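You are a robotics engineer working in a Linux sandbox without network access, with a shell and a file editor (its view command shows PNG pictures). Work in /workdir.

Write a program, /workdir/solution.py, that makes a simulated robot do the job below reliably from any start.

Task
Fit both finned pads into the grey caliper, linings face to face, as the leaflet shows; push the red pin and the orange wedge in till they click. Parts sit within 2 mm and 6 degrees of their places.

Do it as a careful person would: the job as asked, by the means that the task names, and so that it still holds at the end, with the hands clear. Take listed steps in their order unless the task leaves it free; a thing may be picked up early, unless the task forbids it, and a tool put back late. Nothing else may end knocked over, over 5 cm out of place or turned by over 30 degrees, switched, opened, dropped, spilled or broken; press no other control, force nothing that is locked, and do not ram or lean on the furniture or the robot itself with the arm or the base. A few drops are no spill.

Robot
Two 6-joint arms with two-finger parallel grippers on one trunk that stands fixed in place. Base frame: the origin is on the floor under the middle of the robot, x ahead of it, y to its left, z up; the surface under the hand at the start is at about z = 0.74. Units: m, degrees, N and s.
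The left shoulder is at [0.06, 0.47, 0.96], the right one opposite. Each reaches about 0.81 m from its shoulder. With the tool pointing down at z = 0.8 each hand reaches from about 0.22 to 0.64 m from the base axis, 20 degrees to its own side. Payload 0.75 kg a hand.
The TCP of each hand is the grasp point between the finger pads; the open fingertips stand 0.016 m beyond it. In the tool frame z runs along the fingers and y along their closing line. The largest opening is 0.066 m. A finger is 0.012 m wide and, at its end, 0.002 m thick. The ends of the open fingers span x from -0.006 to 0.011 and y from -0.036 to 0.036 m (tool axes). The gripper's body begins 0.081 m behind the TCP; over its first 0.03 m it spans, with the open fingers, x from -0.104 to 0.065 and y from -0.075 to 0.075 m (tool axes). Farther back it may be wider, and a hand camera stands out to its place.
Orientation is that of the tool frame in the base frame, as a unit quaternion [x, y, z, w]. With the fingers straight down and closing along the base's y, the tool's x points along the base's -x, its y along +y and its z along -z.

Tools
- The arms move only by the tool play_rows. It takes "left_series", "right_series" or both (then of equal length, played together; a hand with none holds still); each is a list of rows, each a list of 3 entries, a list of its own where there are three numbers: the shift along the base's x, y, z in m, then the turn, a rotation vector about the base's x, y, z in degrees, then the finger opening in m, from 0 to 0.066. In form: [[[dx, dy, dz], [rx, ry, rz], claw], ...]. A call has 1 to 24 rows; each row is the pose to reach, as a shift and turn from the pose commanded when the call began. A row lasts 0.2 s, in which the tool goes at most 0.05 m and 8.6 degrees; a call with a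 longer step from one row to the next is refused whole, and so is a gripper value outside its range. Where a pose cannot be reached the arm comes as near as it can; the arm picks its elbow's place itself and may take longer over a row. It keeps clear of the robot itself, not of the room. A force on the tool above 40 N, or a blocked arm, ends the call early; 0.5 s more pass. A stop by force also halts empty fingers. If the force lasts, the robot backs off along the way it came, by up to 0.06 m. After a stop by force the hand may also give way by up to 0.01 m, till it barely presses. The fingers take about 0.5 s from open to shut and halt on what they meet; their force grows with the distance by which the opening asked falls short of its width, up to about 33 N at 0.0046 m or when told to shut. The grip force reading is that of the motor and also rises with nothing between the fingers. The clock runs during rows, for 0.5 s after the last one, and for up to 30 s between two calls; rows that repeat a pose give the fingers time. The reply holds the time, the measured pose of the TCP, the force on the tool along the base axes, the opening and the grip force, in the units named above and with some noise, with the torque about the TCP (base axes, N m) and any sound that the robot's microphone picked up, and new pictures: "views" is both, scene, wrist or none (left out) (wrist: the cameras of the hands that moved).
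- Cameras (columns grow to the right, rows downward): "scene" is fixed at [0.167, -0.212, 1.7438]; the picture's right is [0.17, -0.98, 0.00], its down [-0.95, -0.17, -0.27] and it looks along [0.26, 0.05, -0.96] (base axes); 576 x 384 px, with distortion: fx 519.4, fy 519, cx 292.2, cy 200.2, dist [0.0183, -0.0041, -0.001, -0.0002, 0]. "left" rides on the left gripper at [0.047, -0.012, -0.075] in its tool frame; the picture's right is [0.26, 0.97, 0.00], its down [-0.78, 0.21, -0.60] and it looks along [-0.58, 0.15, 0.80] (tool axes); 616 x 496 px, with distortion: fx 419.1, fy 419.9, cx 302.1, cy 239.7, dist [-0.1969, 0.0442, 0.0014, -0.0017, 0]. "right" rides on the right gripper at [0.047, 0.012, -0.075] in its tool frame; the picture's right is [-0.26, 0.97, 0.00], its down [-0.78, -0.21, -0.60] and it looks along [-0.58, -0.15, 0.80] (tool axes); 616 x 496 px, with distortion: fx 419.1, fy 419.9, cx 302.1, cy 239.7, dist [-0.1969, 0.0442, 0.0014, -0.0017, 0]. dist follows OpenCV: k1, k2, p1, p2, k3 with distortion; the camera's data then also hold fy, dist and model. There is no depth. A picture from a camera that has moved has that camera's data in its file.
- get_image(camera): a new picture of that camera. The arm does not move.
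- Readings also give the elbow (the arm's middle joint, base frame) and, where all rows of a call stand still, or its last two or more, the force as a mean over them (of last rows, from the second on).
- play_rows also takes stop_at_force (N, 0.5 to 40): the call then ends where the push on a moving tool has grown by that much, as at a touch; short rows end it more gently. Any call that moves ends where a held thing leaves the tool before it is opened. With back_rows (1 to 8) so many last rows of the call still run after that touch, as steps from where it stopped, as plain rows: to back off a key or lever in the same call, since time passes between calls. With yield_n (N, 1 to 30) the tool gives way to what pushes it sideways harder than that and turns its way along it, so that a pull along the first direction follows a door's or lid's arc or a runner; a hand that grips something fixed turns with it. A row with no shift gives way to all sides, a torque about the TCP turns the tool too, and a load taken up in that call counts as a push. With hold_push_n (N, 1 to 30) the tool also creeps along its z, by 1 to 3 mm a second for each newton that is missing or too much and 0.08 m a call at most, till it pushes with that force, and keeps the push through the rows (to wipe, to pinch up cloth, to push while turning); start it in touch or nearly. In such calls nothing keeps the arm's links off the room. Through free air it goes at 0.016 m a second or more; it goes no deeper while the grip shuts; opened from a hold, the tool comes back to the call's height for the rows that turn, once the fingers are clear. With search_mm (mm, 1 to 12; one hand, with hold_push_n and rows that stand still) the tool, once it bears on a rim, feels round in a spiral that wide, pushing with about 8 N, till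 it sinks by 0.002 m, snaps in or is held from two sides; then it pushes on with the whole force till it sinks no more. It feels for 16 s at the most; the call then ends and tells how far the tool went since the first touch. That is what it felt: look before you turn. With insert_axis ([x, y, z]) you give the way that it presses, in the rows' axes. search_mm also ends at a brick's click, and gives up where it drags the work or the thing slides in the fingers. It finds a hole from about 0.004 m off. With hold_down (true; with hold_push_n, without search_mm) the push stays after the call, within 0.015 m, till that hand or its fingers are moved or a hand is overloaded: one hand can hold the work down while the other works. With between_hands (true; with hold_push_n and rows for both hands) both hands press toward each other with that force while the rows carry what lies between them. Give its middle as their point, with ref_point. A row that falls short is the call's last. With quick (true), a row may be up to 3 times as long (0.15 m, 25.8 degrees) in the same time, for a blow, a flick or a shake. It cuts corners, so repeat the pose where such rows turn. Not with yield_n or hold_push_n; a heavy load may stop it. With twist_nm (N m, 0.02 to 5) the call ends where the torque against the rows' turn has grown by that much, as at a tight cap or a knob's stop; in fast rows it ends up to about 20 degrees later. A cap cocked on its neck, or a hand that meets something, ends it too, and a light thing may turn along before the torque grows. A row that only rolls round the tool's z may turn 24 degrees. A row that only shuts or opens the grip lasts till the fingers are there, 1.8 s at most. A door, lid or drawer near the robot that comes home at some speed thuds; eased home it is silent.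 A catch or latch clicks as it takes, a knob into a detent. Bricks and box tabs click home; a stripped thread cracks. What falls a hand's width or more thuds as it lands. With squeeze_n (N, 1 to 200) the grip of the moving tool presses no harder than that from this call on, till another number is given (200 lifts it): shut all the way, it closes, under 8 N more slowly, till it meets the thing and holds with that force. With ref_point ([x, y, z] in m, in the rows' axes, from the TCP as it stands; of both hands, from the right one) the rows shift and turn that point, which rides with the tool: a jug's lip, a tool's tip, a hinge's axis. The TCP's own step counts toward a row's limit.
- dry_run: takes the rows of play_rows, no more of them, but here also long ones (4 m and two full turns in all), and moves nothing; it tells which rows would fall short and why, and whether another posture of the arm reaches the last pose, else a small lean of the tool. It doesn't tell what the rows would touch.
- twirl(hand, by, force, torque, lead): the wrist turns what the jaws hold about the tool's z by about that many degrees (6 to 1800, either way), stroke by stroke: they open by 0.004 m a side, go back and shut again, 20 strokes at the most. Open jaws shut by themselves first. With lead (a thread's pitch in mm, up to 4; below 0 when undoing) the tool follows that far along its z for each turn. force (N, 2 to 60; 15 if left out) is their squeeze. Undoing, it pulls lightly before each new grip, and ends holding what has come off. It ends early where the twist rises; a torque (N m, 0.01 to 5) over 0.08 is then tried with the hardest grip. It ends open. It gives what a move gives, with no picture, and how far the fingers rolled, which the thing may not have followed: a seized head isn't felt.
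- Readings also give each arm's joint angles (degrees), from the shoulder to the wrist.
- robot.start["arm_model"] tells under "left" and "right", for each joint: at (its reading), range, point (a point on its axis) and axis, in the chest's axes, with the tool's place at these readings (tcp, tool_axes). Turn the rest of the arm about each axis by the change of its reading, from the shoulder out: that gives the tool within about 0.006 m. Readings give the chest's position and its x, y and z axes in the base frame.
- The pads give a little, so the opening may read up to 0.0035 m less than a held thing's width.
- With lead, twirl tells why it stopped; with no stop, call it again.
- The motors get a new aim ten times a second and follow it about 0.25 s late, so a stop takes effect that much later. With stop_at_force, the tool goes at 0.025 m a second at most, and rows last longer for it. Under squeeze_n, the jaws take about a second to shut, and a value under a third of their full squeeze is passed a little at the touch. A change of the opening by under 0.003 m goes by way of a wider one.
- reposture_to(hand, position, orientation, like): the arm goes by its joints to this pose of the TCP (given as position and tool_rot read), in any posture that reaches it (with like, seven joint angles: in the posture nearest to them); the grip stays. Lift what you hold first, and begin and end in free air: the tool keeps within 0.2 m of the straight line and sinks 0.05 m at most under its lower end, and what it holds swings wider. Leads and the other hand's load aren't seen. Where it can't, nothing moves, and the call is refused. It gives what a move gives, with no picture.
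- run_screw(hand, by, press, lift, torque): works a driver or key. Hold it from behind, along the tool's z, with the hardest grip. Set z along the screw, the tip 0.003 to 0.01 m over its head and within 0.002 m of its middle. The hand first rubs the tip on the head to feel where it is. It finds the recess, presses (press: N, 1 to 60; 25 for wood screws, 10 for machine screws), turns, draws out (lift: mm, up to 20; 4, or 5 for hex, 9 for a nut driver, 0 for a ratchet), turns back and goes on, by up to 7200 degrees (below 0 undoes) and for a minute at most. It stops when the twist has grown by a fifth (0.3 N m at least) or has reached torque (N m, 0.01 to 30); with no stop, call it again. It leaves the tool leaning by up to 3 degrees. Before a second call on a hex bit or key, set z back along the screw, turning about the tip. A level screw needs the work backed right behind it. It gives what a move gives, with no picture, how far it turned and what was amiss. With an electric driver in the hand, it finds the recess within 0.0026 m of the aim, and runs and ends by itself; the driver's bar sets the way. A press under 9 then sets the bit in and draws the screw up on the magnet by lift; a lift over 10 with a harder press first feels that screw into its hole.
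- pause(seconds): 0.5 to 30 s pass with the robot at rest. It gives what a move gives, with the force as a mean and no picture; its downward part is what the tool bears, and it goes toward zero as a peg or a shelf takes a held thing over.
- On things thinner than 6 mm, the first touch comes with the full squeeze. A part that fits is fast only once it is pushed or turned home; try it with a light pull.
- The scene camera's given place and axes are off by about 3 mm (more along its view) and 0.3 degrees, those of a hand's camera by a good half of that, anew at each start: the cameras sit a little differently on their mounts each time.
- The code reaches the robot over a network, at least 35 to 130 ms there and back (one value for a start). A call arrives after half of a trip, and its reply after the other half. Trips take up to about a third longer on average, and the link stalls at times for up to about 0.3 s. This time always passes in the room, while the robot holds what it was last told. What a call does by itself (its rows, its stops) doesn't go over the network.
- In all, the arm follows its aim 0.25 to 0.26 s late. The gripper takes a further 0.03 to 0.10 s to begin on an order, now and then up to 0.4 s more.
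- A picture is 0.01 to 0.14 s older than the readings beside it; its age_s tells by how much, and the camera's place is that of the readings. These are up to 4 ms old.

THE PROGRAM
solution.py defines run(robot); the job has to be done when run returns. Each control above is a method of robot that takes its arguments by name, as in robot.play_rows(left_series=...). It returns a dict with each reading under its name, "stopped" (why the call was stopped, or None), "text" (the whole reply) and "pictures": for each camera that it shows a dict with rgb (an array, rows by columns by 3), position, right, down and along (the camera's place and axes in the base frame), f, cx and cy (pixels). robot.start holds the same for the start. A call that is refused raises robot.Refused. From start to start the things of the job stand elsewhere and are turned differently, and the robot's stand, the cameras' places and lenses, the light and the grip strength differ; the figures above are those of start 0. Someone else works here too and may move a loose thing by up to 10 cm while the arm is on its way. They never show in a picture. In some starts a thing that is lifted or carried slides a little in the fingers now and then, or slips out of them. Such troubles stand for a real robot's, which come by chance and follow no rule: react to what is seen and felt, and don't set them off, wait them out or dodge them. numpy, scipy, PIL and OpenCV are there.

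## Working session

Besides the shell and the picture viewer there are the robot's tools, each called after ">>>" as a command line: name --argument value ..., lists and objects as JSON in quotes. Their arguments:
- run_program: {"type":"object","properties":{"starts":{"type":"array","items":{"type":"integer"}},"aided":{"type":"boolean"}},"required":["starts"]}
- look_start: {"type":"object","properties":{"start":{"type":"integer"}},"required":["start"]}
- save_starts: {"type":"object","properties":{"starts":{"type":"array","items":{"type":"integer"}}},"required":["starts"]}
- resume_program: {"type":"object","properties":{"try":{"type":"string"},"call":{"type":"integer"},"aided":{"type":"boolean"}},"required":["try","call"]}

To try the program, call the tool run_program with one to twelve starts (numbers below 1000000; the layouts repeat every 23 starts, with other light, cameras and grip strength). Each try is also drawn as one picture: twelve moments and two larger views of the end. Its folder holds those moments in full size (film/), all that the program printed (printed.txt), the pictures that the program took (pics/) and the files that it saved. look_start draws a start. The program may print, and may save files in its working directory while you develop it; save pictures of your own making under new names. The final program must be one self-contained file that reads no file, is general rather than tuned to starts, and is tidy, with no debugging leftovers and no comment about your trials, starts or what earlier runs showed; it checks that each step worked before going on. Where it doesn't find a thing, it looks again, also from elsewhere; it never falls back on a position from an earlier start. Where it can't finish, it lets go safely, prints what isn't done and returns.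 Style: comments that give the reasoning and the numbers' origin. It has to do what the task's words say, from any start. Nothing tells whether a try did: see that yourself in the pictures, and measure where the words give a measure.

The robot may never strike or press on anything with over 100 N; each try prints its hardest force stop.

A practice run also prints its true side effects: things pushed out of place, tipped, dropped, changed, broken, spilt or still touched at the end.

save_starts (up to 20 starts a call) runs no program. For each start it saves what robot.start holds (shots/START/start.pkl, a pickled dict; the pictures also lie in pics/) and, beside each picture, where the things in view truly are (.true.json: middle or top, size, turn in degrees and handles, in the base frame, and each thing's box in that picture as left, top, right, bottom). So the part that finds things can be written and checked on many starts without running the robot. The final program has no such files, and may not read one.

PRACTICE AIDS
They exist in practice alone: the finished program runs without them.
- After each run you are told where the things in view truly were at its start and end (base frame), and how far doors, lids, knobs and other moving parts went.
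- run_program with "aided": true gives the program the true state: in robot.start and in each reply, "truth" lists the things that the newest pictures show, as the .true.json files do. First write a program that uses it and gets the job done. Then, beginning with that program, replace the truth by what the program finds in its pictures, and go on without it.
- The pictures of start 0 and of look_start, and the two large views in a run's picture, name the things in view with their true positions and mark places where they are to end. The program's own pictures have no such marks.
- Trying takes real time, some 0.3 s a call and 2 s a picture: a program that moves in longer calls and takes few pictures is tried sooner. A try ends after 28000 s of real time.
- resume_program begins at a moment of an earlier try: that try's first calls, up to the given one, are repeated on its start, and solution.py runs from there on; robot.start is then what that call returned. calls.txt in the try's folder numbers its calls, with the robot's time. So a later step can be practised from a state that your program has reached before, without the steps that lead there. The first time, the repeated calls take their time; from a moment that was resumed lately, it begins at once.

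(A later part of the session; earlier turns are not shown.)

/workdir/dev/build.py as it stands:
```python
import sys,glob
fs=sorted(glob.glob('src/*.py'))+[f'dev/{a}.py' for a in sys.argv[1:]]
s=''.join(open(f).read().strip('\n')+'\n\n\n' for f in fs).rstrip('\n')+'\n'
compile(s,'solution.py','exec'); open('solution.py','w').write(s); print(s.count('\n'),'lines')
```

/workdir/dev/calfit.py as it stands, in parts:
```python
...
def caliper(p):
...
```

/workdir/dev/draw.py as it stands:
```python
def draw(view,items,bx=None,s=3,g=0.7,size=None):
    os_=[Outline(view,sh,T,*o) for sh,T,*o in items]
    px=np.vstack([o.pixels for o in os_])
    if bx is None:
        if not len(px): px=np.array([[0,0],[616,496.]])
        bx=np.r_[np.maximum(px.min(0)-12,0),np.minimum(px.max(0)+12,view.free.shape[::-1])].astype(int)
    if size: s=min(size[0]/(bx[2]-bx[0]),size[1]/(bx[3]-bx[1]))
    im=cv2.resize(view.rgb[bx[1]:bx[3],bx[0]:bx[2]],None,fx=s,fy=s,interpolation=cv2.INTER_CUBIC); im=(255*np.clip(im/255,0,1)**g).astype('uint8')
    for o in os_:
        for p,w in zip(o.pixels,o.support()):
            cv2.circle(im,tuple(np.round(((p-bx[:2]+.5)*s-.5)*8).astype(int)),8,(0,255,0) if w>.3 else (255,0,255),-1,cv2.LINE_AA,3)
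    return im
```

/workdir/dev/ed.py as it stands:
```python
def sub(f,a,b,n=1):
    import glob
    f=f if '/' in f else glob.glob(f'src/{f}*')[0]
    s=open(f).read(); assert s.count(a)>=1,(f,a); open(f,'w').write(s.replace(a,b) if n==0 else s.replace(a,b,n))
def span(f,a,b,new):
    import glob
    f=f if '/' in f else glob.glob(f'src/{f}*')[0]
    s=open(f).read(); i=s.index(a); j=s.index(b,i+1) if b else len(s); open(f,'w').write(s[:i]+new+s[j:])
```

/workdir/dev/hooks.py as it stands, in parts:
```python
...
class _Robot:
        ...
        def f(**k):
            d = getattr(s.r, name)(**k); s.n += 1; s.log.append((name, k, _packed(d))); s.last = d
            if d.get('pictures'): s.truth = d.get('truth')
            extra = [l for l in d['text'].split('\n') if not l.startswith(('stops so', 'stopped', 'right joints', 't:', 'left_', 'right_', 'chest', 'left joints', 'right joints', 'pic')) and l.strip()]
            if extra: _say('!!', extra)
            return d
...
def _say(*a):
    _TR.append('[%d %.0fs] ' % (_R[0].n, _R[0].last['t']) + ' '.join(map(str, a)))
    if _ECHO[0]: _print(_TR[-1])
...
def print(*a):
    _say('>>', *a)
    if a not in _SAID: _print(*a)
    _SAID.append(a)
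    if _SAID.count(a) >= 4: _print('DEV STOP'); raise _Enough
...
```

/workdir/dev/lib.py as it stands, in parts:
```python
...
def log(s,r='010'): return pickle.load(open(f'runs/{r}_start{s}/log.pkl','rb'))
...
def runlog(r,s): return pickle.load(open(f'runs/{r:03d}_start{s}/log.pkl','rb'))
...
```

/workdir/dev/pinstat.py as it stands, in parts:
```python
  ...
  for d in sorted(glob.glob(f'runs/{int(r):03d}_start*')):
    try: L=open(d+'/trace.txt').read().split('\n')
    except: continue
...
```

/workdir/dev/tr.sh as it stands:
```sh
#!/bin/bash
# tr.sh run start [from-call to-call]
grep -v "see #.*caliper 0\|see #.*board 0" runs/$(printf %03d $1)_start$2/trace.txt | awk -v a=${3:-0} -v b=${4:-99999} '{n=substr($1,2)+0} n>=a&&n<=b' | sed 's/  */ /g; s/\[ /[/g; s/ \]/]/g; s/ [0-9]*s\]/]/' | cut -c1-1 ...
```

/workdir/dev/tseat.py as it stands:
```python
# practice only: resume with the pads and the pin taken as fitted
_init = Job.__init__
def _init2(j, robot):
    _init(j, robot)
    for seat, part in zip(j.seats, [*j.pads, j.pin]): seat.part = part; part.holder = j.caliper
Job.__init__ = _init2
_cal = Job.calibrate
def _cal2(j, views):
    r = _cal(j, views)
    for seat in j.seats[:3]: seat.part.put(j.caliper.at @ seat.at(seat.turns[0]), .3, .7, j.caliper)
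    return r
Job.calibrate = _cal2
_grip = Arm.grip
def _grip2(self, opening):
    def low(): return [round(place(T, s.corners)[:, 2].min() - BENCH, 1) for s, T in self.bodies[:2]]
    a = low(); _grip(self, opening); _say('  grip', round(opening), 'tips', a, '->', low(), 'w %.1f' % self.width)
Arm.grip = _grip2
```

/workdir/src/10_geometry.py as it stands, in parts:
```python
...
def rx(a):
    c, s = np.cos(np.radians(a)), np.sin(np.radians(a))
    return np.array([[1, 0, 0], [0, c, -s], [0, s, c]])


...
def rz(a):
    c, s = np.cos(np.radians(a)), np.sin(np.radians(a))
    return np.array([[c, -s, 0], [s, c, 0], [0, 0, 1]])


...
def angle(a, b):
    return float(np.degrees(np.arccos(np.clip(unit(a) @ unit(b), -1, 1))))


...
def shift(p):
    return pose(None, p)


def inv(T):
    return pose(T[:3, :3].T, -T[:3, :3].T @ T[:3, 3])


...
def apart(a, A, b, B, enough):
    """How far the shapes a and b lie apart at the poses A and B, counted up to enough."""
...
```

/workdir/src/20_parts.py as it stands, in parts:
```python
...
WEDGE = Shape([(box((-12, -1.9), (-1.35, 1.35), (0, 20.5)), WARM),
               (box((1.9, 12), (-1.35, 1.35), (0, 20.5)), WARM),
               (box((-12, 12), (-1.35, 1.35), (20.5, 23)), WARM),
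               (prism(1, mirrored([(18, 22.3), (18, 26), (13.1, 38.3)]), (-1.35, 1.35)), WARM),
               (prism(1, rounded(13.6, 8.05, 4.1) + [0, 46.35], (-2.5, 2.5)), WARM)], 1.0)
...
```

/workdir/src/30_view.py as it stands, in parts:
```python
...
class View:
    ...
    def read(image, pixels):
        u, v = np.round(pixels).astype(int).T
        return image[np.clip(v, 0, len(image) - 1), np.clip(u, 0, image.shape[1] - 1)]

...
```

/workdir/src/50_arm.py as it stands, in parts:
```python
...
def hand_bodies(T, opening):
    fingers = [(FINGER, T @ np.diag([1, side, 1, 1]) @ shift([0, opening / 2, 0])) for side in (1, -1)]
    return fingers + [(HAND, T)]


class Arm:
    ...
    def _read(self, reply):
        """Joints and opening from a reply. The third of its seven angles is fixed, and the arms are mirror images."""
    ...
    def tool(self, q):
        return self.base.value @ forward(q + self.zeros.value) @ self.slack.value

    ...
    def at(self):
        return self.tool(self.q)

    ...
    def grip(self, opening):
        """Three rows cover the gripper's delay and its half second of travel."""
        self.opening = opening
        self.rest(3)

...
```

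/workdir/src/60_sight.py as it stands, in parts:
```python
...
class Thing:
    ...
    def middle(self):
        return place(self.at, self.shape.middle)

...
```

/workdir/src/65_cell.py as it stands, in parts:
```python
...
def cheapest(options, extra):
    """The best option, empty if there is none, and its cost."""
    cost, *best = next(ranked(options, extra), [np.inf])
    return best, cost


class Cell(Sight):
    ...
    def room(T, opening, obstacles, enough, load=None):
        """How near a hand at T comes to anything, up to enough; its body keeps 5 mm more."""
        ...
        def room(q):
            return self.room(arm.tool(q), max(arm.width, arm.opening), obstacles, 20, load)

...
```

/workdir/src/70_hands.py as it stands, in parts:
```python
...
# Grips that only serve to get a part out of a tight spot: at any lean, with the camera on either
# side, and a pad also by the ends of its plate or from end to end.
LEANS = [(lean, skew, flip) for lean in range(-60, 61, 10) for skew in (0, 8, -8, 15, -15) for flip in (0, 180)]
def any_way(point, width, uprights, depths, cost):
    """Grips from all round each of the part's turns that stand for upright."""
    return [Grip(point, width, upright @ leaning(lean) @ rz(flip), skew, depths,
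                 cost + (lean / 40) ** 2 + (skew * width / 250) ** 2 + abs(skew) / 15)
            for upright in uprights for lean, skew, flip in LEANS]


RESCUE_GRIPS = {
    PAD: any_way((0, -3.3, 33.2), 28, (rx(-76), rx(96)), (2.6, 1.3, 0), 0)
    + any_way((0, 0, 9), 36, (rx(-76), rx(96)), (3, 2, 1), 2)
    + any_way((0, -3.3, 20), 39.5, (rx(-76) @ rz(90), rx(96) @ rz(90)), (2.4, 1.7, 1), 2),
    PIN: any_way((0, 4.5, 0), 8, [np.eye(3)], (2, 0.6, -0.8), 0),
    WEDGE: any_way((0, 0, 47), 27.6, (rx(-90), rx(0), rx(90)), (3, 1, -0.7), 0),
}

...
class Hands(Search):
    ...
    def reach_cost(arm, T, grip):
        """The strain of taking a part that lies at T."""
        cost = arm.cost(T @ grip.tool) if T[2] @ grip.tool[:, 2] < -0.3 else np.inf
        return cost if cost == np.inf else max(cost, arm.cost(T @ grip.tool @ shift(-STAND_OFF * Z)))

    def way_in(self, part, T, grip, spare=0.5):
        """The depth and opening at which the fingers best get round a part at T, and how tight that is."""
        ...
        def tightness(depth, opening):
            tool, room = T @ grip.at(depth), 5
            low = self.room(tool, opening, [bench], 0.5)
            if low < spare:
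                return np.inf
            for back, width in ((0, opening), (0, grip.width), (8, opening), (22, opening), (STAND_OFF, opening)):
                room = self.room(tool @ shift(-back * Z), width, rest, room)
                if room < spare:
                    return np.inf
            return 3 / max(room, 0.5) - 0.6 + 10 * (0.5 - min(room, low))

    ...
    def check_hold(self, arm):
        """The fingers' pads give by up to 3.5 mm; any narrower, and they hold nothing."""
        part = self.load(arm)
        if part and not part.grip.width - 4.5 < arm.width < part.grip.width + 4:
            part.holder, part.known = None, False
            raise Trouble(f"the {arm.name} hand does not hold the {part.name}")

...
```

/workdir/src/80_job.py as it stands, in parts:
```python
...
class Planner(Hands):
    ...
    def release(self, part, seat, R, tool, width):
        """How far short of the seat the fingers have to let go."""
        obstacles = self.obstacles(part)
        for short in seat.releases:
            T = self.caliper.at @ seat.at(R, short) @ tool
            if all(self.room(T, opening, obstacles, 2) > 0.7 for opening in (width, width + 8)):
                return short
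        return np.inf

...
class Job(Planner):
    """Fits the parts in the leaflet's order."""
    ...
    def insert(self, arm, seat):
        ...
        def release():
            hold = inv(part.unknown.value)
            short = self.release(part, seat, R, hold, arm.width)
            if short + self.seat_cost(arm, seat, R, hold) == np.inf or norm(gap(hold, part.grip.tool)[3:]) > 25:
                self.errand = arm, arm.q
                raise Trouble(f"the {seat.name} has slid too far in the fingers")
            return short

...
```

```bash
cd /workdir; cat src/10_geometry.py; cat dev/plan1.py dev/plan4.py
```

```text
"""Fits two finned brake pads into a caliper and secures them with the pin and the wedge.

The pockets leave about half a millimetre of play, while the arms' readings are off by several
millimetres and degrees. So everything goes by the hand cameras: edge models of the things are
fitted to the pictures, and one filter learns from each fit both where the thing is and how the
arm errs. One hand holds a part while the other watches it go in. A seat counts as filled only
when two more pictures show the part in it and, for pin and wedge, the catch has taken. After any
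trouble the hands are freed, and the next step is chosen from what is then seen.
"""

import contextlib
import functools
import heapq
import itertools
import re

import cv2
import numpy as np
from scipy.linalg import block_diag
from scipy.spatial import ConvexHull
from scipy.spatial.transform import Rotation

# ---------------------------------------------------------------- geometry
# Millimetres and degrees throughout; a pose is a 4 x 4 matrix.

BENCH = 740.0  # the height of the bench's top, as the robot's data give it
X, Y, Z = np.eye(3)


def norm(v):
    return float(np.linalg.norm(v))


def unit(v):
    v = np.asarray(v, float)
    return v / np.maximum(np.linalg.norm(v, axis=-1, keepdims=True), 1e-12)


def rx(a):
    c, s = np.cos(np.radians(a)), np.sin(np.radians(a))
    return np.array([[1, 0, 0], [0, c, -s], [0, s, c]])


def ry(a):
    c, s = np.cos(np.radians(a)), np.sin(np.radians(a))
    return np.array([[c, 0, s], [0, 1, 0], [-s, 0, c]])


def rz(a):
    c, s = np.cos(np.radians(a)), np.sin(np.radians(a))
    return np.array([[c, -s, 0], [s, c, 0], [0, 0, 1]])


def turn(vector):
    return cv2.Rodrigues(np.radians(np.asarray(vector, float)))[0]


def rotvec(R):
    return Rotation.from_matrix(R[:3, :3]).as_rotvec(degrees=True)


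def angle(a, b):
    return float(np.degrees(np.arccos(np.clip(unit(a) @ unit(b), -1, 1))))


def heading(v):
    return float(np.degrees(np.arctan2(v[1], v[0])))


def pose(R=None, p=None):
    T = np.eye(4)
    if R is not None:
        T[:3, :3] = R
    if p is not None:
        T[:3, 3] = p
    return T


def shift(p):
    return pose(None, p)


def inv(T):
    return pose(T[:3, :3].T, -T[:3, :3].T @ T[:3, 3])


def place(T, points):
    return np.asarray(points, float) @ T[:3, :3].T + T[:3, 3]


def nudged(T, step):
    """T shifted by step[:3] and turned about its own origin by step[3:] (outer axes)."""
    return pose(turn(step[3:]) @ T[:3, :3], T[:3, 3] + step[:3])


def gap(A, B):
    """The step that nudges B to A."""
    return np.r_[A[:3, 3] - B[:3, 3], rotvec(A[:3, :3] @ B[:3, :3].T)]


def spread(shifts, turns, T=None):
    """Covariance of a pose known to so many mm and degrees, the turns about T's axes if given."""
    axes = np.eye(6) if T is None else block_diag(np.eye(3), T[:3, :3])
    return axes @ np.diag(np.r_[np.ones(3) * shifts, np.ones(3) * turns] ** 2) @ axes.T


def about(doubt, T, point):
    """The covariance of T if the turns of this doubt go about a point given in T's axes."""
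    carry = np.eye(6)
    carry[:3, 3:] = np.radians(np.cross(T[:3, :3] @ point, np.eye(3))).T
    return carry @ doubt @ carry.T


def box(xs, ys, zs):
    return np.array(list(itertools.product(xs, ys, zs)), float)


def prism(axis, outline, ends):
    """An outline in the two other axes (in x, y, z order), drawn out along an axis."""
    return np.vstack([np.insert(np.asarray(outline, float), axis, e, axis=1) for e in ends])


def circle(a, b, radius, corners=16):
    t = (np.arange(corners) + 0.5) * 2 * np.pi / corners
    return np.c_[a + radius * np.cos(t), b + radius * np.sin(t)]


def rounded(half_a, half_b, radius):
    """A rectangle with round corners."""
    t = np.radians([0, 22.5, 45, 67.5, 90])
    arc = np.c_[half_a - radius + radius * np.cos(t), half_b - radius + radius * np.sin(t)]
    return np.vstack([arc * s for s in ([1, 1], [1, -1], [-1, 1], [-1, -1])])


def mirrored(points, axis=0):
    """The points together with their mirror images."""
    points = np.asarray(points, float)
    twin = points.copy()
    twin[:, axis] *= -1
    return np.vstack([points, twin])


# How a solid stands out from whatever lies behind it. GREY says no more than that it isn't warm.
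PLAIN, DARK, BRIGHT, WARM, GREY = range(5)


class Shape:
    """A rigid thing as convex solids, each (corner points, tone), with marks along their edges."""

    def __init__(self, solids, spacing):
        self.corners = np.vstack([points for points, _ in solids])
        hulls = [ConvexHull(points) for points, _ in solids]
        faces = [h.equations[np.unique(h.equations.round(3), axis=0, return_index=True)[1]]
                 for h in hulls]
        self.faces = np.vstack(faces).astype(np.float32)
        self.first_face = np.cumsum([0] + [len(f) for f in faces[:-1]])
        self.low, self.high = self.corners.min(0), self.corners.max(0)
        self.middle, self.size = (self.low + self.high) / 2, float((self.high - self.low).max())
        self.radius = float(np.linalg.norm(self.corners - self.middle, axis=1).max())
        self._mark_edges(hulls, [tone for _, tone in solids], spacing)
        self._mark_faces(hulls, [tone for _, tone in solids], 2 * spacing)
        self.probes = np.vstack([self.corners, self.points])

    def _mark_edges(self, hulls, tones, spacing):
        """Points along the edges, each with its edge's direction and its two faces' normals."""
        marks, offset, run = [], 0, 0.0
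        for number, (hull, tone) in enumerate(zip(hulls, tones)):
            for f, (triangle, others) in enumerate(zip(hull.simplices, hull.neighbors)):
                for k, g in enumerate(others):
                    n1, n2 = hull.equations[f, :3], hull.equations[g, :3]
                    if g < f or n1 @ n2 > 0.999:
                        continue
                    a, b = np.delete(triangle, k) + offset
                    run += norm(self.corners[a] - self.corners[b]) / spacing
                    count, run = int(run), run % 1
                    marks += [(a, b, (i + 0.5) / count, number, tone, *n1, *n2) for i in range(count)]
            offset += len(hull.points)
        marks = np.array(marks)
        a, b = self.corners[marks[:, 0].astype(int)], self.corners[marks[:, 1].astype(int)]
        points, n1, n2 = a + (b - a) * marks[:, 2:3], marks[:, 5:8], marks[:, 8:11]
        # An edge shows nothing where it is buried, or where one of its faces runs on flush.
        keep = self.distance(points + 0.05 * unit(n1 + n2)) > 0
        for n, other in ((n1, n2), (n2, n1)):
            beyond = points + 0.3 * unit(other - n * np.sum(n * other, 1, keepdims=True))
            keep &= (self.distance(beyond - 0.03 * n) > 0) | (self.distance(beyond + 0.03 * n) < 0)
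        self.points, self.along = points[keep], unit(b - a)[keep]
        self.n1, self.n2, self.tone = n1[keep], n2[keep], marks[keep, 4].astype(int)
        # The way into the slit that an edge borders, if any, as between two fins.
        dark = self.tone == DARK
        self.slit = sum(n * (dark & (self.distance(self.points + 3 * n - 0.3 * other) < 0))[:, None]
                        for n, other in ((self.n1, self.n2), (self.n2, self.n1)))
        # Within the outline only shading shows an edge, which takes a marked bend and a light colour.
        self.sharp = (np.sum(self.n1 * self.n2, 1) < np.cos(np.radians(35))) & ~dark | self.slit.any(1)

    def _mark_faces(self, hulls, tones, spacing):
        """Spots strewn over the faces, at which the colour is checked."""
        spots, dice = [], np.random.default_rng(0)
        for hull, tone in zip(hulls, tones):
            for triangle, face in zip(hull.points[hull.simplices], hull.equations):
                count = int(norm(np.cross(*(triangle[1:] - triangle[0]))) / 2 / spacing ** 2 + dice.random())
                spots += [(*(mix @ triangle + 0.15 * face[:3]), *face[:3], tone)
                          for mix in dice.dirichlet([1, 1, 1], count)]
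        spots = np.array(spots)
        spots = spots[self.distance(spots[:, :3]) > 0.1]
        self.spots, self.spot_normal, self.spot_tone = spots[:, :3], spots[:, 3:6], spots[:, 6].astype(int)

    def _heights(self, points):
        """How far each point lies above each face."""
        return np.asarray(points, np.float32) @ self.faces[:, :3].T + self.faces[:, 3]

    def distance(self, points):
        """How far points lie outside at least; below zero inside."""
        return np.maximum.reduceat(self._heights(points), self.first_face, axis=1).min(1)

    def hides(self, points, eye):
        """Which points the shape hides from the eye; those on its own skin count as outside."""
        aside = np.linalg.norm(np.cross(self.middle - eye, unit(points - eye)), axis=1)
        if not np.any(aside < self.radius):
            return np.zeros(len(points), bool)
        start, end = self._heights(points) + 0.04, self._heights(eye) + 0.04
        fall = start - end
        fall[fall == 0] = 1e-9
        cut = start / fall
        enter = np.maximum.reduceat(np.where(fall > 0, cut, 0), self.first_face, axis=1)
        leave = np.minimum.reduceat(np.where(fall < 0, cut, 1), self.first_face, axis=1)
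        return (np.maximum(enter, 0) < np.minimum(leave, 1)).any(1)

    def edges_seen(self, eye, most):
        """Up to so many marks that the eye sees, and which of them lie on a solid's outline."""
        sight = eye - self.points
        front1, front2 = np.sum(self.n1 * sight, 1) > 0, np.sum(self.n2 * sight, 1) > 0
        index = np.flatnonzero((front1 != front2) | (front1 & front2 & self.sharp))
        index = index[::len(index) // most + 1]
        index = index[~self.hides(self.points[index], eye)]
        return index, (front1 != front2)[index]


def apart(a, A, b, B, enough):
    """How far the shapes a and b lie apart at the poses A and B, counted up to enough."""
    to_b = inv(B) @ A
    middle = place(to_b, a.middle)
    if norm(middle - np.clip(middle, b.low, b.high)) > a.radius + enough:
        return enough
    for one, other, T in ((a, b, to_b), (b, a, inv(to_b))):
        points = place(T, one.probes)
        points = points[np.all((points > other.low - enough) & (points < other.high + enough), 1)]
        if len(points):
            enough = min(enough, float(other.distance(points).min()))
    return enough


from lib import *
class R: start=log(1)[0]['d']
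def truth(s):
    th={}
    for f in glob.glob(f'shots/{s}/pics/*.true.json'):
        for t in json.load(open(f))['things']: th[(t['name'],tuple(t['centre']))]=t
    return list(th.values())
def world(s):
    j=Job(R); T=truth(s); g=lambda n:[t for t in T if t['name']==n]; c=lambda t:1000*np.array(t['centre'])
    p=c(g('chain box')[0])+[125,310,0] if g('chain box') else c(g('bar end stopper')[0])+[100,-362,0] if g('bar end stopper') else c(g('pad board')[0])+[50,-135,0]
    j.caliper.put(shift([p[0],p[1],740]),1,1)
    for th,n in((j.pad_board,'pad board'),(j.pin_board,'pin board')):
        t=g(n)[0]; th.put(pose(rz(t['yaw']+90),[*c(t)[:2],740]),1,1)
    t=(g('brake leaflet') or [dict(centre={11:[.715,.1,0],16:[.71,-.11,0]}.get(s,[.69,-.03,0]),yaw=-90)])[0]
    j.leaflet.put(pose(rz(t['yaw']+90),[*c(t)[:2],740])@shift([-96.5,0,0]),1,1)
    j.pin.put(j.pin_board.at@shift([-35,-21.3,26]),1,1); j.wedge.put(j.pin_board.at@shift([35,0,12]),1,1)
    for pad,t in zip(j.pads,g('finned pad')):
        M=pose(rz(t['yaw']+90)@rx(t['tilt']),c(t))@shift(-PAD.middle); M[2,3]+=max(0,740-place(M,PAD.corners)[:,2].min()); pad.put(M,1,1)
    return j
def lean(g): return angle(g.tool[:3,2],-Z)
def job(s):
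    j=world(s); o='%2d %s '%(s,j.caliper.at[:2,3]); loose=list(j.pads); t0=time.time()
    for seat,things in zip(j.seats,(loose,loose,[j.pin],[j.wedge])):
        try:
            for _ in range(5):
                p=j.plan(things,seat)
                if not p:
                    p=j.plan_slide([t for t in things if t.middle[2]<762])
                    if not p: raise Trouble('nodrag')
                    p[0].put(shift(p[3])@p[0].at,1,1); o+='DRAG%s%s '%(p[1].name[0],p[3][:2].round()); continue
                th,arm,g,T=p; o+='%s%.0f/%.0f/%.0f(%.1f %.1f)'%(arm.name[0],g.width,lean(g),90-angle(g.tool[:3,2],X),j.reach_cost(arm,th.at,g),j.way_in(th,th.at,g)[1]); o+='' if T is not None else 's%.1f'%j.best_turn(arm,seat,g.square)[0]
                if T is None: break
                tl=round(90-heading(T[2,1:])); fl=dict(WAYS_DOWN[PAD])[tl] if abs(tl)==22 else None; T=T if fl is None else shift([*place(T,PAD.middle)[:2],740])@stances(PAD,[fl],[heading(T[:,0])])[0]; th.put(T,1,1); o+='>FLIP>' if fl else '>'
        except Trouble as e: o+='FAIL '+str(e)[:20]; th=things[0]
        th.put(j.caliper.at@seat.at(seat.turns[0]),1,1,j.caliper); things.remove(th); o+=' | '
    return (o+'%.0fs'%(time.time()-t0)).replace('s0.0','').replace('(0.0 0.0)','').replace('/-0','').replace('/0','').replace('r8/38(0.0 1.1)','.')
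if __name__=='__main__':
    import multiprocessing as mp
    for r in mp.Pool(2).imap(job,[int(a) for a in sys.argv[1:]] or range(23)): print(r,flush=True)
# dropped parts at random spots: is there a grip or a slide?
import plan1
from plan1 import *
def dropped(n):
    d=np.random.default_rng(n); j=plan1.world(int(d.integers(23))); k=1+n%3; C=j.caliper.at
    for seat,p in list(zip(j.seats,j.parts))[:k]: p.put(C@seat.at(seat.turns[0]),1,1,j.caliper)
    part,seat=j.parts[k],j.seats[k]
    while 1:
        xy=d.normal([-10,-45 if k<3 else 0],[55,65])
        if xy[0]>130: continue
        T=C@shift([*xy,0])@pose(rz(d.uniform(0,360)))@part.stances[d.integers(len(part.stances))]
        for h in (0,7.6,11.6):
            S=shift(h*Z)@T; rest=j.obstacles(part)[1:]
            if min(apart(part.shape,S,*o,3) for o in rest)>0 and (h==0 or min(o.distance(place(inv(a),[[*place(S,part.shape.middle)[:2],BENCH+h-1]]))[0] for o,a in rest)<0):
                part.put(S,1,1); return j,part,seat
def one(n):
    j,part,seat=dropped(n); t0=time.time(); p=j.plan([part],seat); r='relay' if p and p[3] is not None else 'direct' if p else 'slide' if j.plan_slide([part]) else 'NONE'
    return n,part.name,r,place(inv(j.caliper.at),part.middle).round(),j.caliper.at[:2,3],round(time.time()-t0)
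if __name__=='__main__':
    import multiprocessing as mp, collections
    a=[int(a) for a in sys.argv[1:]]; c=collections.Counter()
    for r in mp.Pool(2).imap(one,range(*a) if os.environ.get('RANGE') else a):
        c[r[1:3]]+=1
        if r[2]=='NONE' or not os.environ.get('RANGE'): print(*r,flush=True)
    print(sorted(c.items()))
```

```bash
cd /workdir && cat > dev/bite.py <<'E'
# bite of the logged grips against their outcome
from lib import *
def bite(part,T,tool,w):
    out=[]
    for k in (0,1):
        b=-2
        for up in np.arange(-1.5,8,.5):
            if apart(*hand_bodies(shift(up*Z)@tool,w-3)[k],part.shape,T,1)<0: b=up
        out.append(b)
    return min(out)
def one(d):
    r,s=map(int,re.findall(r'(\d+)_start(\d+)',d)[0]); L=runlog.__wrapped__(r,s); tr=open(d+'/trace.txt').read().split('\n'); rows=[]
    if not L.get('sees') or 'pre' not in L['sees'][0]: return rows
    for k,l in enumerate(tr):
        if ' take ' not in l: continue
        n=int(l[1:].split()[0]); name=l.split()[4]; pl=[x for x in tr[:k] if ' plan ' in x][-1]; w=float(re.findall(r' w(\d+)',pl)[0])
        for m in range(n+1,min(n+22,len(L['log']))):
            ser=L['log'][m][1].get(name+'_series')
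            if ser and ser[-1][2]==0: break
        else: continue
        if any('Trouble' in x and n<int(x[1:].split()[0])<m for x in tr[k:] if x): continue
        e=[e for e in L['sees'] if n<e['n']<m and e['thing']>3]
        if not e: continue
        e=e[-1]; j=Job(type('R',(),dict(start=L['log'][0][2])))
        for u,v in zip(j.belief.unknowns,e['pre']['values']): u.value=v
        arm=j.arms[name=='left']; arm._read(L['log'][m-1][2]); part=j.things[e['thing']]
        T=arm.tool(e['q'])@inv(e['tool'])@e['at']
        bad=[x for x in tr[k:] if 'not hold' in x and int(x[1:].split()[0])<=m+1]
        rows.append((bite(part,T,arm.at,w),part.name,r,s,m,pl[pl.index(' w2' if ' w2' in pl else ' w%d'%w):-3],L['log'][m][2][name+'_width'],'FAIL' if bad else ''))
    return rows
if __name__=='__main__':
    import multiprocessing as mp, collections
    ds=[os.path.dirname(f) for f in sorted(glob.glob('runs/0[234]*/log.pkl')) if int(f[5:8])>=25]
    rows=sorted(sum(mp.Pool(2).map(one,ds,1),[]))
    print(len(rows),sorted(collections.Counter((r[1],float(r[0])) for r in rows).items()))
    for r in rows:
        if r[0]<2.6 or r[-1]: print(*r)
E
cd /workdir && PYTHONPATH=dev:$PYTHONPATH timeout 550 python3 dev/bite.py
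```

```text
multiprocessing.pool.RemoteTraceback: 
"""
Traceback (most recent call last):
  File "/workdir/dev/bite.py", line 16, in one
    n=int(l[1:].split()[0]); name=l.split()[4]; pl=[x for x in tr[:k] if ' plan ' in x][-1]; w=float(re.findall(r' w(\d+)',pl)[0])
                                                   ~~~~~~~~~~~~~~~~~~~~~~~~~~~~~~~~~~~~^^^^
IndexError: list index out of range
"""

The above exception was the direct cause of the following exception:

Traceback (most recent call last):
  File "/workdir/dev/bite.py", line 34, in <module>
    rows=sorted(sum(mp.Pool(2).map(one,ds,1),[]))
                    ~~~~~~~~~~~~~~^^^^^^^^^^
IndexError: list index out of range
```

```bash
cd /workdir && sed -i "s/if ' take ' not in l: continue/if '] take ' not in l: continue/" dev/bite.py && timeout 550 python3 dev/bite.py 2>&1 | tail -70
```

```text
242 [(('pad', 2.5), 2), (('pad', 3.0), 8), (('pad', 3.5), 9), (('pad', 4.0), 5), (('pad', 4.5), 1), (('pad', 5.0), 1), (('pad', 5.5), 3), (('pad', 6.0), 3), (('pad', 6.5), 6), (('pad', 7.0), 6), (('pad', 7.5), 102), (('pin', 2.0), 1), (('pin', 2.5), 1), (('pin', 3.0), 2), (('pin', 3.5), 2), (('pin', 4.0), 3), (('pin', 4.5), 2), (('pin', 5.0), 4), (('pin', 5.5), 4), (('pin', 6.0), 12), (('pin', 6.5), 8), (('pin', 7.0), 5), (('pin', 7.5), 5), (('wedge', 0.5), 3), (('wedge', 1.0), 1), (('wedge', 2.5), 1), (('wedge', 4.0), 1), (('wedge', 5.0), 3), (('wedge', 5.5), 3), (('wedge', 6.5), 3), (('wedge', 7.5), 32)]
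0.5 wedge 40 206 116  w28 lean 82 skew -6  0.0077 FAIL
0.5 wedge 40 206 158  w28 lean 90 skew -8 relay 0.0 FAIL
0.5 wedge 40 206 195  w28 lean 82 skew 6  0.0 FAIL
1.0 wedge 40 206 44  w28 lean 82 skew 6  0.0 FAIL
2.0 pin 28 32 276  w8 lean 0 skew 0 relay 0.0066 
2.5 pad 25 75 115  w40 lean 76 skew 0 relay 0.0385 
2.5 pad 36 197 104  w40 lean 76 skew 0 relay 0.0385 
2.5 pin 28 32 131  w8 lean 40 skew -12  0.0066 
2.5 wedge 31 179 485  w28 lean 100 skew -0 relay 0.0269 
```

```bash
cd /workdir && cat > /tmp/e1.py <<'E'
exec(open('dev/ed.py').read())
sub('70','''            low = self.room(tool, opening, [bench], 0.5)
            if low < spare:
                return np.inf
''','''            low = self.room(tool, opening, [bench], 0.5)
            # A skew lifts one finger; both must catch the part even if they land twice as high as settling allows.
            fingers = hand_bodies(shift((1.5 + spare) * Z) @ tool, grip.width - 3)[:2]
            if low < spare or any(apart(*finger, part.shape, T, 1) > 0 for finger in fingers):
                return np.inf
''')
sub('80','''        """How far short of the seat the fingers have to let go."""
        obstacles = self.obstacles(part)
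        for short in seat.releases:
            T = self.caliper.at @ seat.at(R, short) @ tool
            if all(self.room(T, opening, obstacles, 2) > 0.7 for opening in (width, width + 8)):
''','''        """How far short of the seat the fingers have to let go; as a last resort they may graze."""
        obstacles = self.obstacles(part)
        for short in seat.releases:
            T, spare = self.caliper.at @ seat.at(R, short) @ tool, 0.7 * (short < seat.releases[-1])
            if all(self.room(T, opening, obstacles, 2) > spare for opening in (width, width + 8)):
''')
sub('80','self.release(part, seat, R, hold, arm.width)','self.release(part, seat, R, hold, part.grip.width)')
E
python3 /tmp/e1.py && time RANGE=1 timeout 570 python3 dev/plan4.py 2 240 3
```

```text
65 wedge NONE [91. -6.  2.] [450.  30.] 7
104 wedge NONE [67. 75.  2.] [ 500. -120.] 11
128 wedge NONE [85. 15.  2.] [ 500. -120.] 6
197 wedge NONE [88. 22.  2.] [450.  80.] 13
[(('wedge', 'NONE'), 4), (('wedge', 'direct'), 38), (('wedge', 'relay'), 17), (('wedge', 'slide'), 21)]
real	1m48.441s
user	3m30.959s
sys	0m0.320s
```

```bash
cd /workdir && cat > /tmp/e2.py <<'E'
exec(open('dev/ed.py').read())
sub('70','''    WEDGE: any_way((0, 0, 47), 27.6, (rx(-90), rx(0), rx(90)), (3, 1, -0.7), 0),
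''','''    WEDGE: any_way((0, 0, 47), 27.6, (rx(-90), rx(0), rx(90)), (3, 1, -0.7, -2), 0)
    + any_way((0, 0, 27.2), 54.4, (rx(-90) @ rz(90), rx(90) @ rz(90)), (0.7, -0.2, -1.1, -2), 2),
''')
sub('70','''# side, and a pad also by the ends of its plate or from end to end.''','''# side, from end to end too, and a pad also by the ends of its plate.''')
E
python3 /tmp/e2.py && time RANGE=1 timeout 570 python3 dev/plan4.py 2 240 3
```

```text
65 wedge NONE [91. -6.  2.] [450.  30.] 8
104 wedge NONE [67. 75.  2.] [ 500. -120.] 14
128 wedge NONE [85. 15.  2.] [ 500. -120.] 9
197 wedge NONE [88. 22.  2.] [450.  80.] 14
[(('wedge', 'NONE'), 4), (('wedge', 'direct'), 38), (('wedge', 'relay'), 30), (('wedge', 'slide'), 8)]
real	2m12.128s
user	4m18.992s
sys	0m0.277s
```

```bash
cd /workdir && cp src/70_hands.py /tmp/70_both.py && cat > /tmp/e3.py <<'E'
exec(open('dev/ed.py').read())
sub('70','''(3, 1, -0.7, -2), 0)
    + any_way((0, 0, 27.2), 54.4, (rx(-90) @ rz(90), rx(90) @ rz(90)), (0.7, -0.2, -1.1, -2), 2),
''','''(3, 1, -0.7, -2), 0),
''')
sub('70','''# side, from end to end too, and a pad also by the ends of its plate.''','''# side, and a pad also by the ends of its plate or from end to end.''')
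E
python3 /tmp/e3.py && sed -i "s/if r\[2\]=='NONE' or/if r[2] in ('NONE','slide') or/" dev/plan4.py && time RANGE=1 timeout 570 python3 dev/plan4.py 2 240 3
```

```text
11 wedge slide [65. 80.  2.] [450. -70.] 2
50 wedge slide [-96. -19.   2.] [450.  80.] 5
53 wedge slide [-30. -79.  14.] [450.  80.] 4
62 wedge slide [-22. -69.   2.] [ 500. -120.] 4
65 wedge NONE [91. -6.  2.] [450.  30.] 8
80 wedge slide [ 13. -77.   2.] [ 450. -120.] 3
83 wedge slide [55. 69.  2.] [450.  80.] 3
86 wedge slide [  2. -87.   2.] [500. 130.] 6
89 wedge slide [-25.  70.   2.] [450.  80.] 2
95 wedge slide [ 21. -70.   2.] [ 500. -120.] 3
98 wedge slide [14. 69.  2.] [450. -70.] 3
104 wedge NONE [67. 75.  2.] [ 500. -120.] 11
110 wedge slide [ 93. -88.   2.] [500.  80.] 2
116 wedge slide [-8. 63.  2.] [450. -70.] 2
119 wedge slide [ 89. -54.   2.] [450.  80.] 5
122 wedge slide [-10.  84.   2.] [450.  80.] 2
128 wedge NONE [85. 15.  2.] [ 500. -120.] 9
185 wedge slide [ 3. 56.  2.] [450.  80.] 3
191 wedge slide [-35.  70.   2.] [450. -20.] 3
194 wedge slide [50. 95.  2.] [450.  80.] 3
197 wedge NONE [88. 22.  2.] [450.  80.] 10
209 wedge slide [-30. -97.  14.] [ 500. -120.] 5
221 wedge slide [  0. -35.  10.] [450.  30.] 7
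227 wedge slide [-34.  54.   2.] [450.  80.] 12
230 wedge slide [25. 90.  2.] [500.  80.] 3
[(('wedge', 'NONE'), 4), (('wedge', 'direct'), 38), (('wedge', 'relay'), 17), (('wedge', 'slide'), 21)]
real	1m51.364s
user	3m35.673s
sys	0m0.246s
```

```bash
cd /workdir && cp /tmp/70_both.py src/70_hands.py && sed -i 's/(3, 1, -0.7, -2), 0)/(3, 1, -0.7), 0)/' src/70_hands.py && sed -i "s/round(place(T, s.corners)\[:, 2\].min() - BENCH, 1)/round(float(place(T, s.corners)[:, 2].min() - BENCH), 1)/" dev/tseat.py && python3 dev/build.py hooks tseat
```

```text
2155 lines
```

>>> resume_program --try "035_start206" --call 229 --aided true

```text
start 206: the program ran to its end; ended at 832 s after 92 calls; force stops 0; side effects: none; picture: runs/041_start206/film.png
truly, at the start (base frame, m): finned pad middle [0.364, 0.289, 0.743], turned -8.0 degrees; finned pad middle [0.521, 0.193, 0.743], turned -46.0 degrees; pad pin middle [0.362, -0.026, 0.766], turned 12.0 degrees; transport wedge middle [0.432, -0.032, 0.779], turned -92.0 degrees; pad board middle [0.45, 0.265, 0.752], turned -90.0 degrees; bar end stopper middle [0.4, 0.492, 0.768], turned -90.0 degrees; lock collar middle [0.4, 0.554, 0.772], turned 2.0 degrees; pin board middle [0.397, -0.031, 0.754], turned -92.0 degrees; chain box middle [0.375, -0.18, 0.754], turned -2.0 degrees; right grip rest middle [0.4, 0.61, 0.756], turned -90.0 degrees; cleat box middle [0.36, -0.26, 0.753], turned 3.0 degrees; flanged grip middle [0.4, 0.647, 0.772], turned -3.0 degrees; address label middle [0.54, -0.24, 0.815], turned -90.0 degrees; brake leaflet middle [0.723, 0.109, 0.873], turned -89.0 degrees; sealant bottle middle [0.335, -0.335, 0.777], turned -90.0 degrees
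truly, at the end (base frame, m): finned pad middle [0.5, 0.123, 0.834], turned -90.0 degrees; finned pad middle [0.5, 0.137, 0.834], turned 90.0 degrees; transport wedge middle [0.5, 0.13, 0.847], turned -90.0 degrees; sealant bottle middle [0.335, -0.335, 0.777], turned -90.0 degrees; cleat box middle [0.36, -0.26, 0.753], turned 3.0 degrees; rim tape roll middle [0.42, -0.335, 0.753], turned -90.0 degrees; shipping carton left bottom flap middle [0.378, -0.485, 0.748], turned to 0.0 degrees (shut 90.0, open 0.0); chain box middle [0.375, -0.18, 0.754], turned -2.0 degrees; pad board middle [0.45, 0.265, 0.752], turned -90.0 degrees; address label middle [0.54, -0.24, 0.815], turned -90.0 degrees; shipping carton front bottom flap middle [0.374, -0.515, 0.742], turned to 0.0 degrees (shut 90.0, open 0.0); shipping carton left wall middle [0.465, -0.485, 0.748], turned to 2.0 degrees (shut 90.0, open 0.0); shipping carton middle [0.465, -0.515, 0.742], turned -90.0 degrees; label feeder middle [0.566, -0.24, 0.777], turned -90.0 degrees; right grip rest middle [0.4, 0.61, 0.756], turned -90.0 degrees; shipping carton left top flap middle [0.553, -0.485, 0.748], turned to 0.0 degrees (shut 90.0, open 0.0)
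truly, parts that move: shipping carton left bottom flap turns from 90 (shut) to 0 (open) degrees: 0 at the start, 0 to 0 on the way, 0 at the end; shipping carton front bottom flap turns from 90 (shut) to 0 (open) degrees: 0 at the start, 0 to 0 on the way, 0 at the end; shipping carton left wall turns from 90 (shut) to 0 (open) degrees: 2 at the start, 2 to 2 on the way, 2 at the end; shipping carton left top flap turns from 90 (shut) to 0 (open) degrees: 0 at the start, 0 to 0 on the way, 0 at the end; shipping carton front top flap turns from 90 (shut) to 0 (open) degrees: 0 at the start, 0 to 0 on the way, 0 at the end; shipping carton back bottom flap turns from 90 (shut) to 0 (open) degrees: 0 at the start, 0 to 0 on the way, 0 at the end
Both pads, the pin and the wedge are fitted.
```

```bash
cd /workdir && bash dev/tr.sh 41 206 | grep -v "entered\|push" | cut -c1-130
```

```text
[2] survey
[29] see #12 l wedge 0.39 n114 [-4.1 7.6 -3.7 -24.9 -2.2 0.6]
[29] inspect wedge
[34] see #16 r wedge 0.54 n265 [-0.4 -0.2 0.4 -1.9 -1.6 -0.1]
[34] see #17 l wedge 0.55 n303 [0. 0.2 -0.1 1.7 1.3 -0.1]
[34] plan wedge [433. 49. 742.] left w28 lean 90 skew 0 relay 4s
[34] take wedge left 
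[37] see #19 l wedge 0.52 n285 [0.4 0.5 -0.1 -0.3 -0.1 0.2]
[39] see #20 l wedge 0.51 n273 [0. 0.1 0.1 -0.8 0.2 0.3]
[42] grip 0 tips [0.8, 0.7] -> [0.6, 0.5] w 27.0
[43] lay_down left 
[44] see #21 l wedge 0.48 n206 [0.7 -0.9 -1.3 -2.7 0.7 0.9]
[48] grip 36 tips [1.2, 1.8] -> [0.8, 1.6] w 36.0
[49] inspect wedge
[53] see #22 l wedge 0.53 n265 [-0. -0.4 0.1 -0.3 1.2 0.2]
[53] see #23 l wedge 0.57 n299 [-0.1 0.2 -0.3 0.1 -1.2 -0.]
[53] plan wedge [299. 39. 742.] left w28 lean 66 skew 0 0s
[53] take wedge left 
[56] see #24 l wedge 0.46 n269 [-0.2 -0.1 -0. -0.6 -0. 0.3]
[58] see #25 l wedge 0.46 n253 [0.1 -0. 0.2 -0.1 -0.1 -0.]
[61] grip 0 tips [0.7, 0.9] -> [1.3, 1.5] w 26.7
[62] insert left wedge
[63] see #26 l wedge 0.47 n169 [1.3 -1. 1.1 0.9 -2.4 0.8]
[65] see #28 l wedge 0.47 n174 [0.1 -0.2 -0.4 0.3 0.5 -0.6]
[67] see #30 r wedge 0.46 n259 [-0.1 0.5 -0. 1.1 -0.6 0.4]
[69] see #32 l wedge 0.49 n174 [-0. -0.3 -0.1 -0.8 0.3 -0.1]
[70] see #34 r wedge 0.48 n260 [-0.1 0.3 0. 0.8 -0.2 0.2]
[73] see #36 r wedge 0.48 n241 [-0.1 0.2 -0.6 0.2 0.2 0.6]
[82] !! ['heard: snap']
[84] grip 36 tips [121.1, 122.2] -> [121.0, 122.3] w 35.7
[85] measure wedge wedge
[90] see #39 r wedge 0.46 n145 [-0.1 0.4 0.3 0.2 -0.3 0.1]
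[90] see #40 r wedge 0.51 n163 [0. -0. -0.3 0.3 -0.1 0.7]
[92] >> Both pads, the pin and the wedge are fitted.
[92] peak 291 MB
[92] end; cpu 78s
```

```bash
cd /workdir && cat > dev/tend.py <<'E'
# practice only: three relays of the wedge with the end-to-end grip
RESCUE_GRIPS[WEDGE] = [g for g in RESCUE_GRIPS[WEDGE] if g.width > 50]
_N = [0]; _p5 = Job.plan
def _p6(j, parts, seat):
    if _N[0] >= 4: return _p5(j, parts, seat)
    part = parts[0]
    best, _ = cheapest([(g.cost + j.reach_cost(a, part.at, g) - (_N[0] % 2) * angle((part.at @ g.tool)[:3, 2], -Z) / 10, a, g) for g in RESCUE_GRIPS[WEDGE] for a in j.arms], lambda a, g: j.way_in(part, part.at, g)[1])
    if not best: _say('NO PLAN'); return best
    _N[0] += 1; _say('forced', part.middle.round(), best[0].name, 'lean', angle((part.at @ best[1].tool)[:3, 2], -Z), j.way_in(part, part.at, best[1]))
    return [part, *best, shift([-60, 30, 0]) @ part.at]
Job.plan = _p6
E
python3 dev/build.py hooks tseat tend
```

```text
2168 lines
```

>>> resume_program --try "035_start206" --call 229 --aided true

```text
start 206: the program ran to its end; ended at 1285 s after 227 calls; force stops 0; side effects: none; picture: runs/042_start206/film.png
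truly, at the start (base frame, m): finned pad middle [0.364, 0.289, 0.743], turned -8.0 degrees; finned pad middle [0.521, 0.193, 0.743], turned -46.0 degrees; pad pin middle [0.362, -0.026, 0.766], turned 12.0 degrees; transport wedge middle [0.432, -0.032, 0.779], turned -92.0 degrees; pad board middle [0.45, 0.265, 0.752], turned -90.0 degrees; bar end stopper middle [0.4, 0.492, 0.768], turned -90.0 degrees; lock collar middle [0.4, 0.554, 0.772], turned 2.0 degrees; pin board middle [0.397, -0.031, 0.754], turned -92.0 degrees; chain box middle [0.375, -0.18, 0.754], turned -2.0 degrees; right grip rest middle [0.4, 0.61, 0.756], turned -90.0 degrees; cleat box middle [0.36, -0.26, 0.753], turned 3.0 degrees; flanged grip middle [0.4, 0.647, 0.772], turned -3.0 degrees; address label middle [0.54, -0.24, 0.815], turned -90.0 degrees; brake leaflet middle [0.723, 0.109, 0.873], turned -89.0 degrees; sealant bottle middle [0.335, -0.335, 0.777], turned -90.0 degrees
truly, at the end (base frame, m): finned pad middle [0.5, 0.123, 0.834], turned -90.0 degrees; finned pad middle [0.5, 0.137, 0.834], turned 90.0 degrees; transport wedge middle [0.179, -0.057, 0.048], turned 85.0 degrees; bar end stopper middle [0.4, 0.492, 0.768], turned -90.0 degrees; lock collar middle [0.4, 0.554, 0.772], turned 2.0 degrees; pad board middle [0.45, 0.265, 0.752], turned -90.0 degrees; right grip rest middle [0.4, 0.61, 0.756], turned -90.0 degrees; flanged grip middle [0.4, 0.647, 0.772], turned -3.0 degrees; sealant bottle middle [0.335, -0.335, 0.777], turned -90.0 degrees; cleat box middle [0.36, -0.26, 0.753], turned 3.0 degrees; rim tape roll middle [0.42, -0.335, 0.753], turned -90.0 degrees; shipping carton left bottom flap middle [0.378, -0.485, 0.748], turned to 0.0 degrees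 (shut 90.0, open 0.0); chain box middle [0.375, -0.18, 0.754], turned -2.0 degrees; address label middle [0.54, -0.24, 0.815], turned -90.0 degrees; shipping carton front bottom flap middle [0.374, -0.515, 0.742], turned to 0.0 degrees (shut 90.0, open 0.0); shipping carton left wall middle [0.465, -0.485, 0.748], turned to 2.0 degrees (shut 90.0, open 0.0)
truly, parts that move: shipping carton left bottom flap turns from 90 (shut) to 0 (open) degrees: 0 at the start, 0 to 0 on the way, 0 at the end; shipping carton front bottom flap turns from 90 (shut) to 0 (open) degrees: 0 at the start, 0 to 0 on the way, 0 at the end; shipping carton left wall turns from 90 (shut) to 0 (open) degrees: 2 at the start, 2 to 2 on the way, 2 at the end; shipping carton left top flap turns from 90 (shut) to 0 (open) degrees: 0 at the start, 0 to 0 on the way, 0 at the end; shipping carton front top flap turns from 90 (shut) to 0 (open) degrees: 0 at the start, 0 to 0 on the way, 0 at the end; shipping carton back bottom flap turns from 90 (shut) to 0 (open) degrees: 0 at the start, 0 to 0 on the way, 0 at the end
Trouble: the wedge is not to be found.
DEV STOP
```

```bash
cd /workdir && bash dev/tr.sh 42 206 0 135| grep -v "entered" | cut -c1-140
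```

```text
[2] survey
[29] see #12 l wedge 0.42 n115 [-1.3 6. -3.1 -23. -0.3 -0.8]
[29] inspect wedge
[34] see #16 r wedge 0.55 n264 [-0.2 -0.4 0.1 -1.3 -1.9 -0.]
[34] see #17 l wedge 0.53 n304 [-0. 0.4 0.1 1.1 1.6 -0.1]
[34] NO PLAN
[34] slide 
[37] push [-1.1 -0.2 -4.9] 3N miss [0.3 1.4 0.3] F [-6.9, 7.9, 10.5] w 0.0 q2 69
[39] push [-103.7 26.3 -0.3] 3N miss [3.7 2.7 0.4] F [9.7, -11.2, -5.1] w 0.0 q2 96
[40] grip 9 tips [0.2, 0.6] -> [1.0, 3.5] w 8.1
[41] inspect wedge
[46] >> Trouble: the wedge is not to be found.
[46] survey
[69] see #25 l wedge 0.38 n128 [-3.5 5.3 -3.7 -17.1 -10.7 3.1]
[69] inspect wedge
[74] see #29 r wedge 0.53 n277 [-0.2 0.1 0.3 -2.4 -2.5 -0.1]
[74] see #30 l wedge 0.52 n288 [0. -0.1 -0.1 2.3 1.9 0.2]
[74] NO PLAN
[74] slide 
[77] push [0.5 0.5 -4.6] 3N miss [-0.7 0.3 0.2] F [-14.5, 16.6, 9.7] w 0.0 q2 73
[79] push [-102.7 27.4 -0.2] 3N miss [0.4 0.9 0.3] F [9.7, -10.4, -6.1] w 0.0 q2 100
[80] grip 9 tips [0.3, -0.0] -> [2.4, 0.7] w 8.1
[81] inspect wedge
[86] see #31 l wedge 0.56 n300 [-0.2 -0.4 0.7 -1.1 -1.7 -0.3]
[86] see #32 l wedge 0.54 n313 [0.1 0.2 -0.8 0.9 1.7 0.2]
[86] NO PLAN
[86] slide 
[89] push [-0.2 0.3 -3.6] 3N miss [-1. 0.9 -0.2] F [1.1, -0.5, 13.9] w 0.0 q2 114
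[90] push [9.2 -31.8 0.2] 3N miss [0.4 3.5 0.3] F [-7.3, 14.5, 8.8] w 0.0 q2 106
[91] grip 9 tips [-0.4, -0.0] -> [-0.1, 2.3] w 8.1
[92] inspect wedge
[96] see #33 l wedge 0.60 n285 [-0.3 0.7 -0.1 -0.5 -1.9 -0.3]
[96] see #34 l wedge 0.54 n292 [0.5 -0.4 0.3 0.7 1.8 0.1]
[96] NO PLAN
[96] slide 
[104] push [-0.1 0.1 -4.4] 3N miss [-0.6 -1.9 0.2] F [-1.7, -1.8, 11.9] w 0.0 q2 58
[105] push [-7.6 -29. -0.2] 3N miss [-0.5 0.3 0.2] F [7.6, 19.8, -5.4] w 0.0 q2 71
[106] grip 9 tips [-0.1, -0.4] -> [1.8, -0.0] w 8.1
[107] inspect wedge
[112] see #35 r wedge 0.51 n264 [-0.8 0.5 0.3 -0.1 -2.4 -0.1]
[112] see #36 l wedge 0.59 n338 [0.2 -0.1 0.5 -0.2 2. 0.]
[112] forced [303. 14. 743.] right lean 3.3683689782746473 ([0.7, 65.4], 0.0)
[112] take wedge right 
[115] see #37 r wedge 0.52 n335 [0.3 -0.2 -0.5 0.4 -0.4 -0.3]
[117] see #38 r wedge 0.44 n331 [0.1 0.2 -0.1 0. 0.5 0.1]
[121] grip 0 tips [0.1, 3.6] -> [0.2, 3.6] w 54.2
[122] lay_down right 
[123] see #39 r wedge 0.53 n298 [-0.4 0.5 -0.6 1.3 1.2 -0.6]
[127] push [-0.6 -0.8 -4.8] 0N miss [-0.2 0.6 -0.4] F [-2.3, -6.7, 5.0] w 54.2 q2 50
[128] grip 63 tips [1.4, 3.5] -> [1.2, 3.7] w 63.2
[129] inspect wedge
[133] see #40 r wedge 0.52 n295 [-0.6 -0.3 1.1 0.8 -4.8 0.3]
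[133] see #41 r wedge 0.53 n321 [0.6 -0. -0.8 -0.6 4.8 -0.]
[133] NO PLAN
[133] slide 
```

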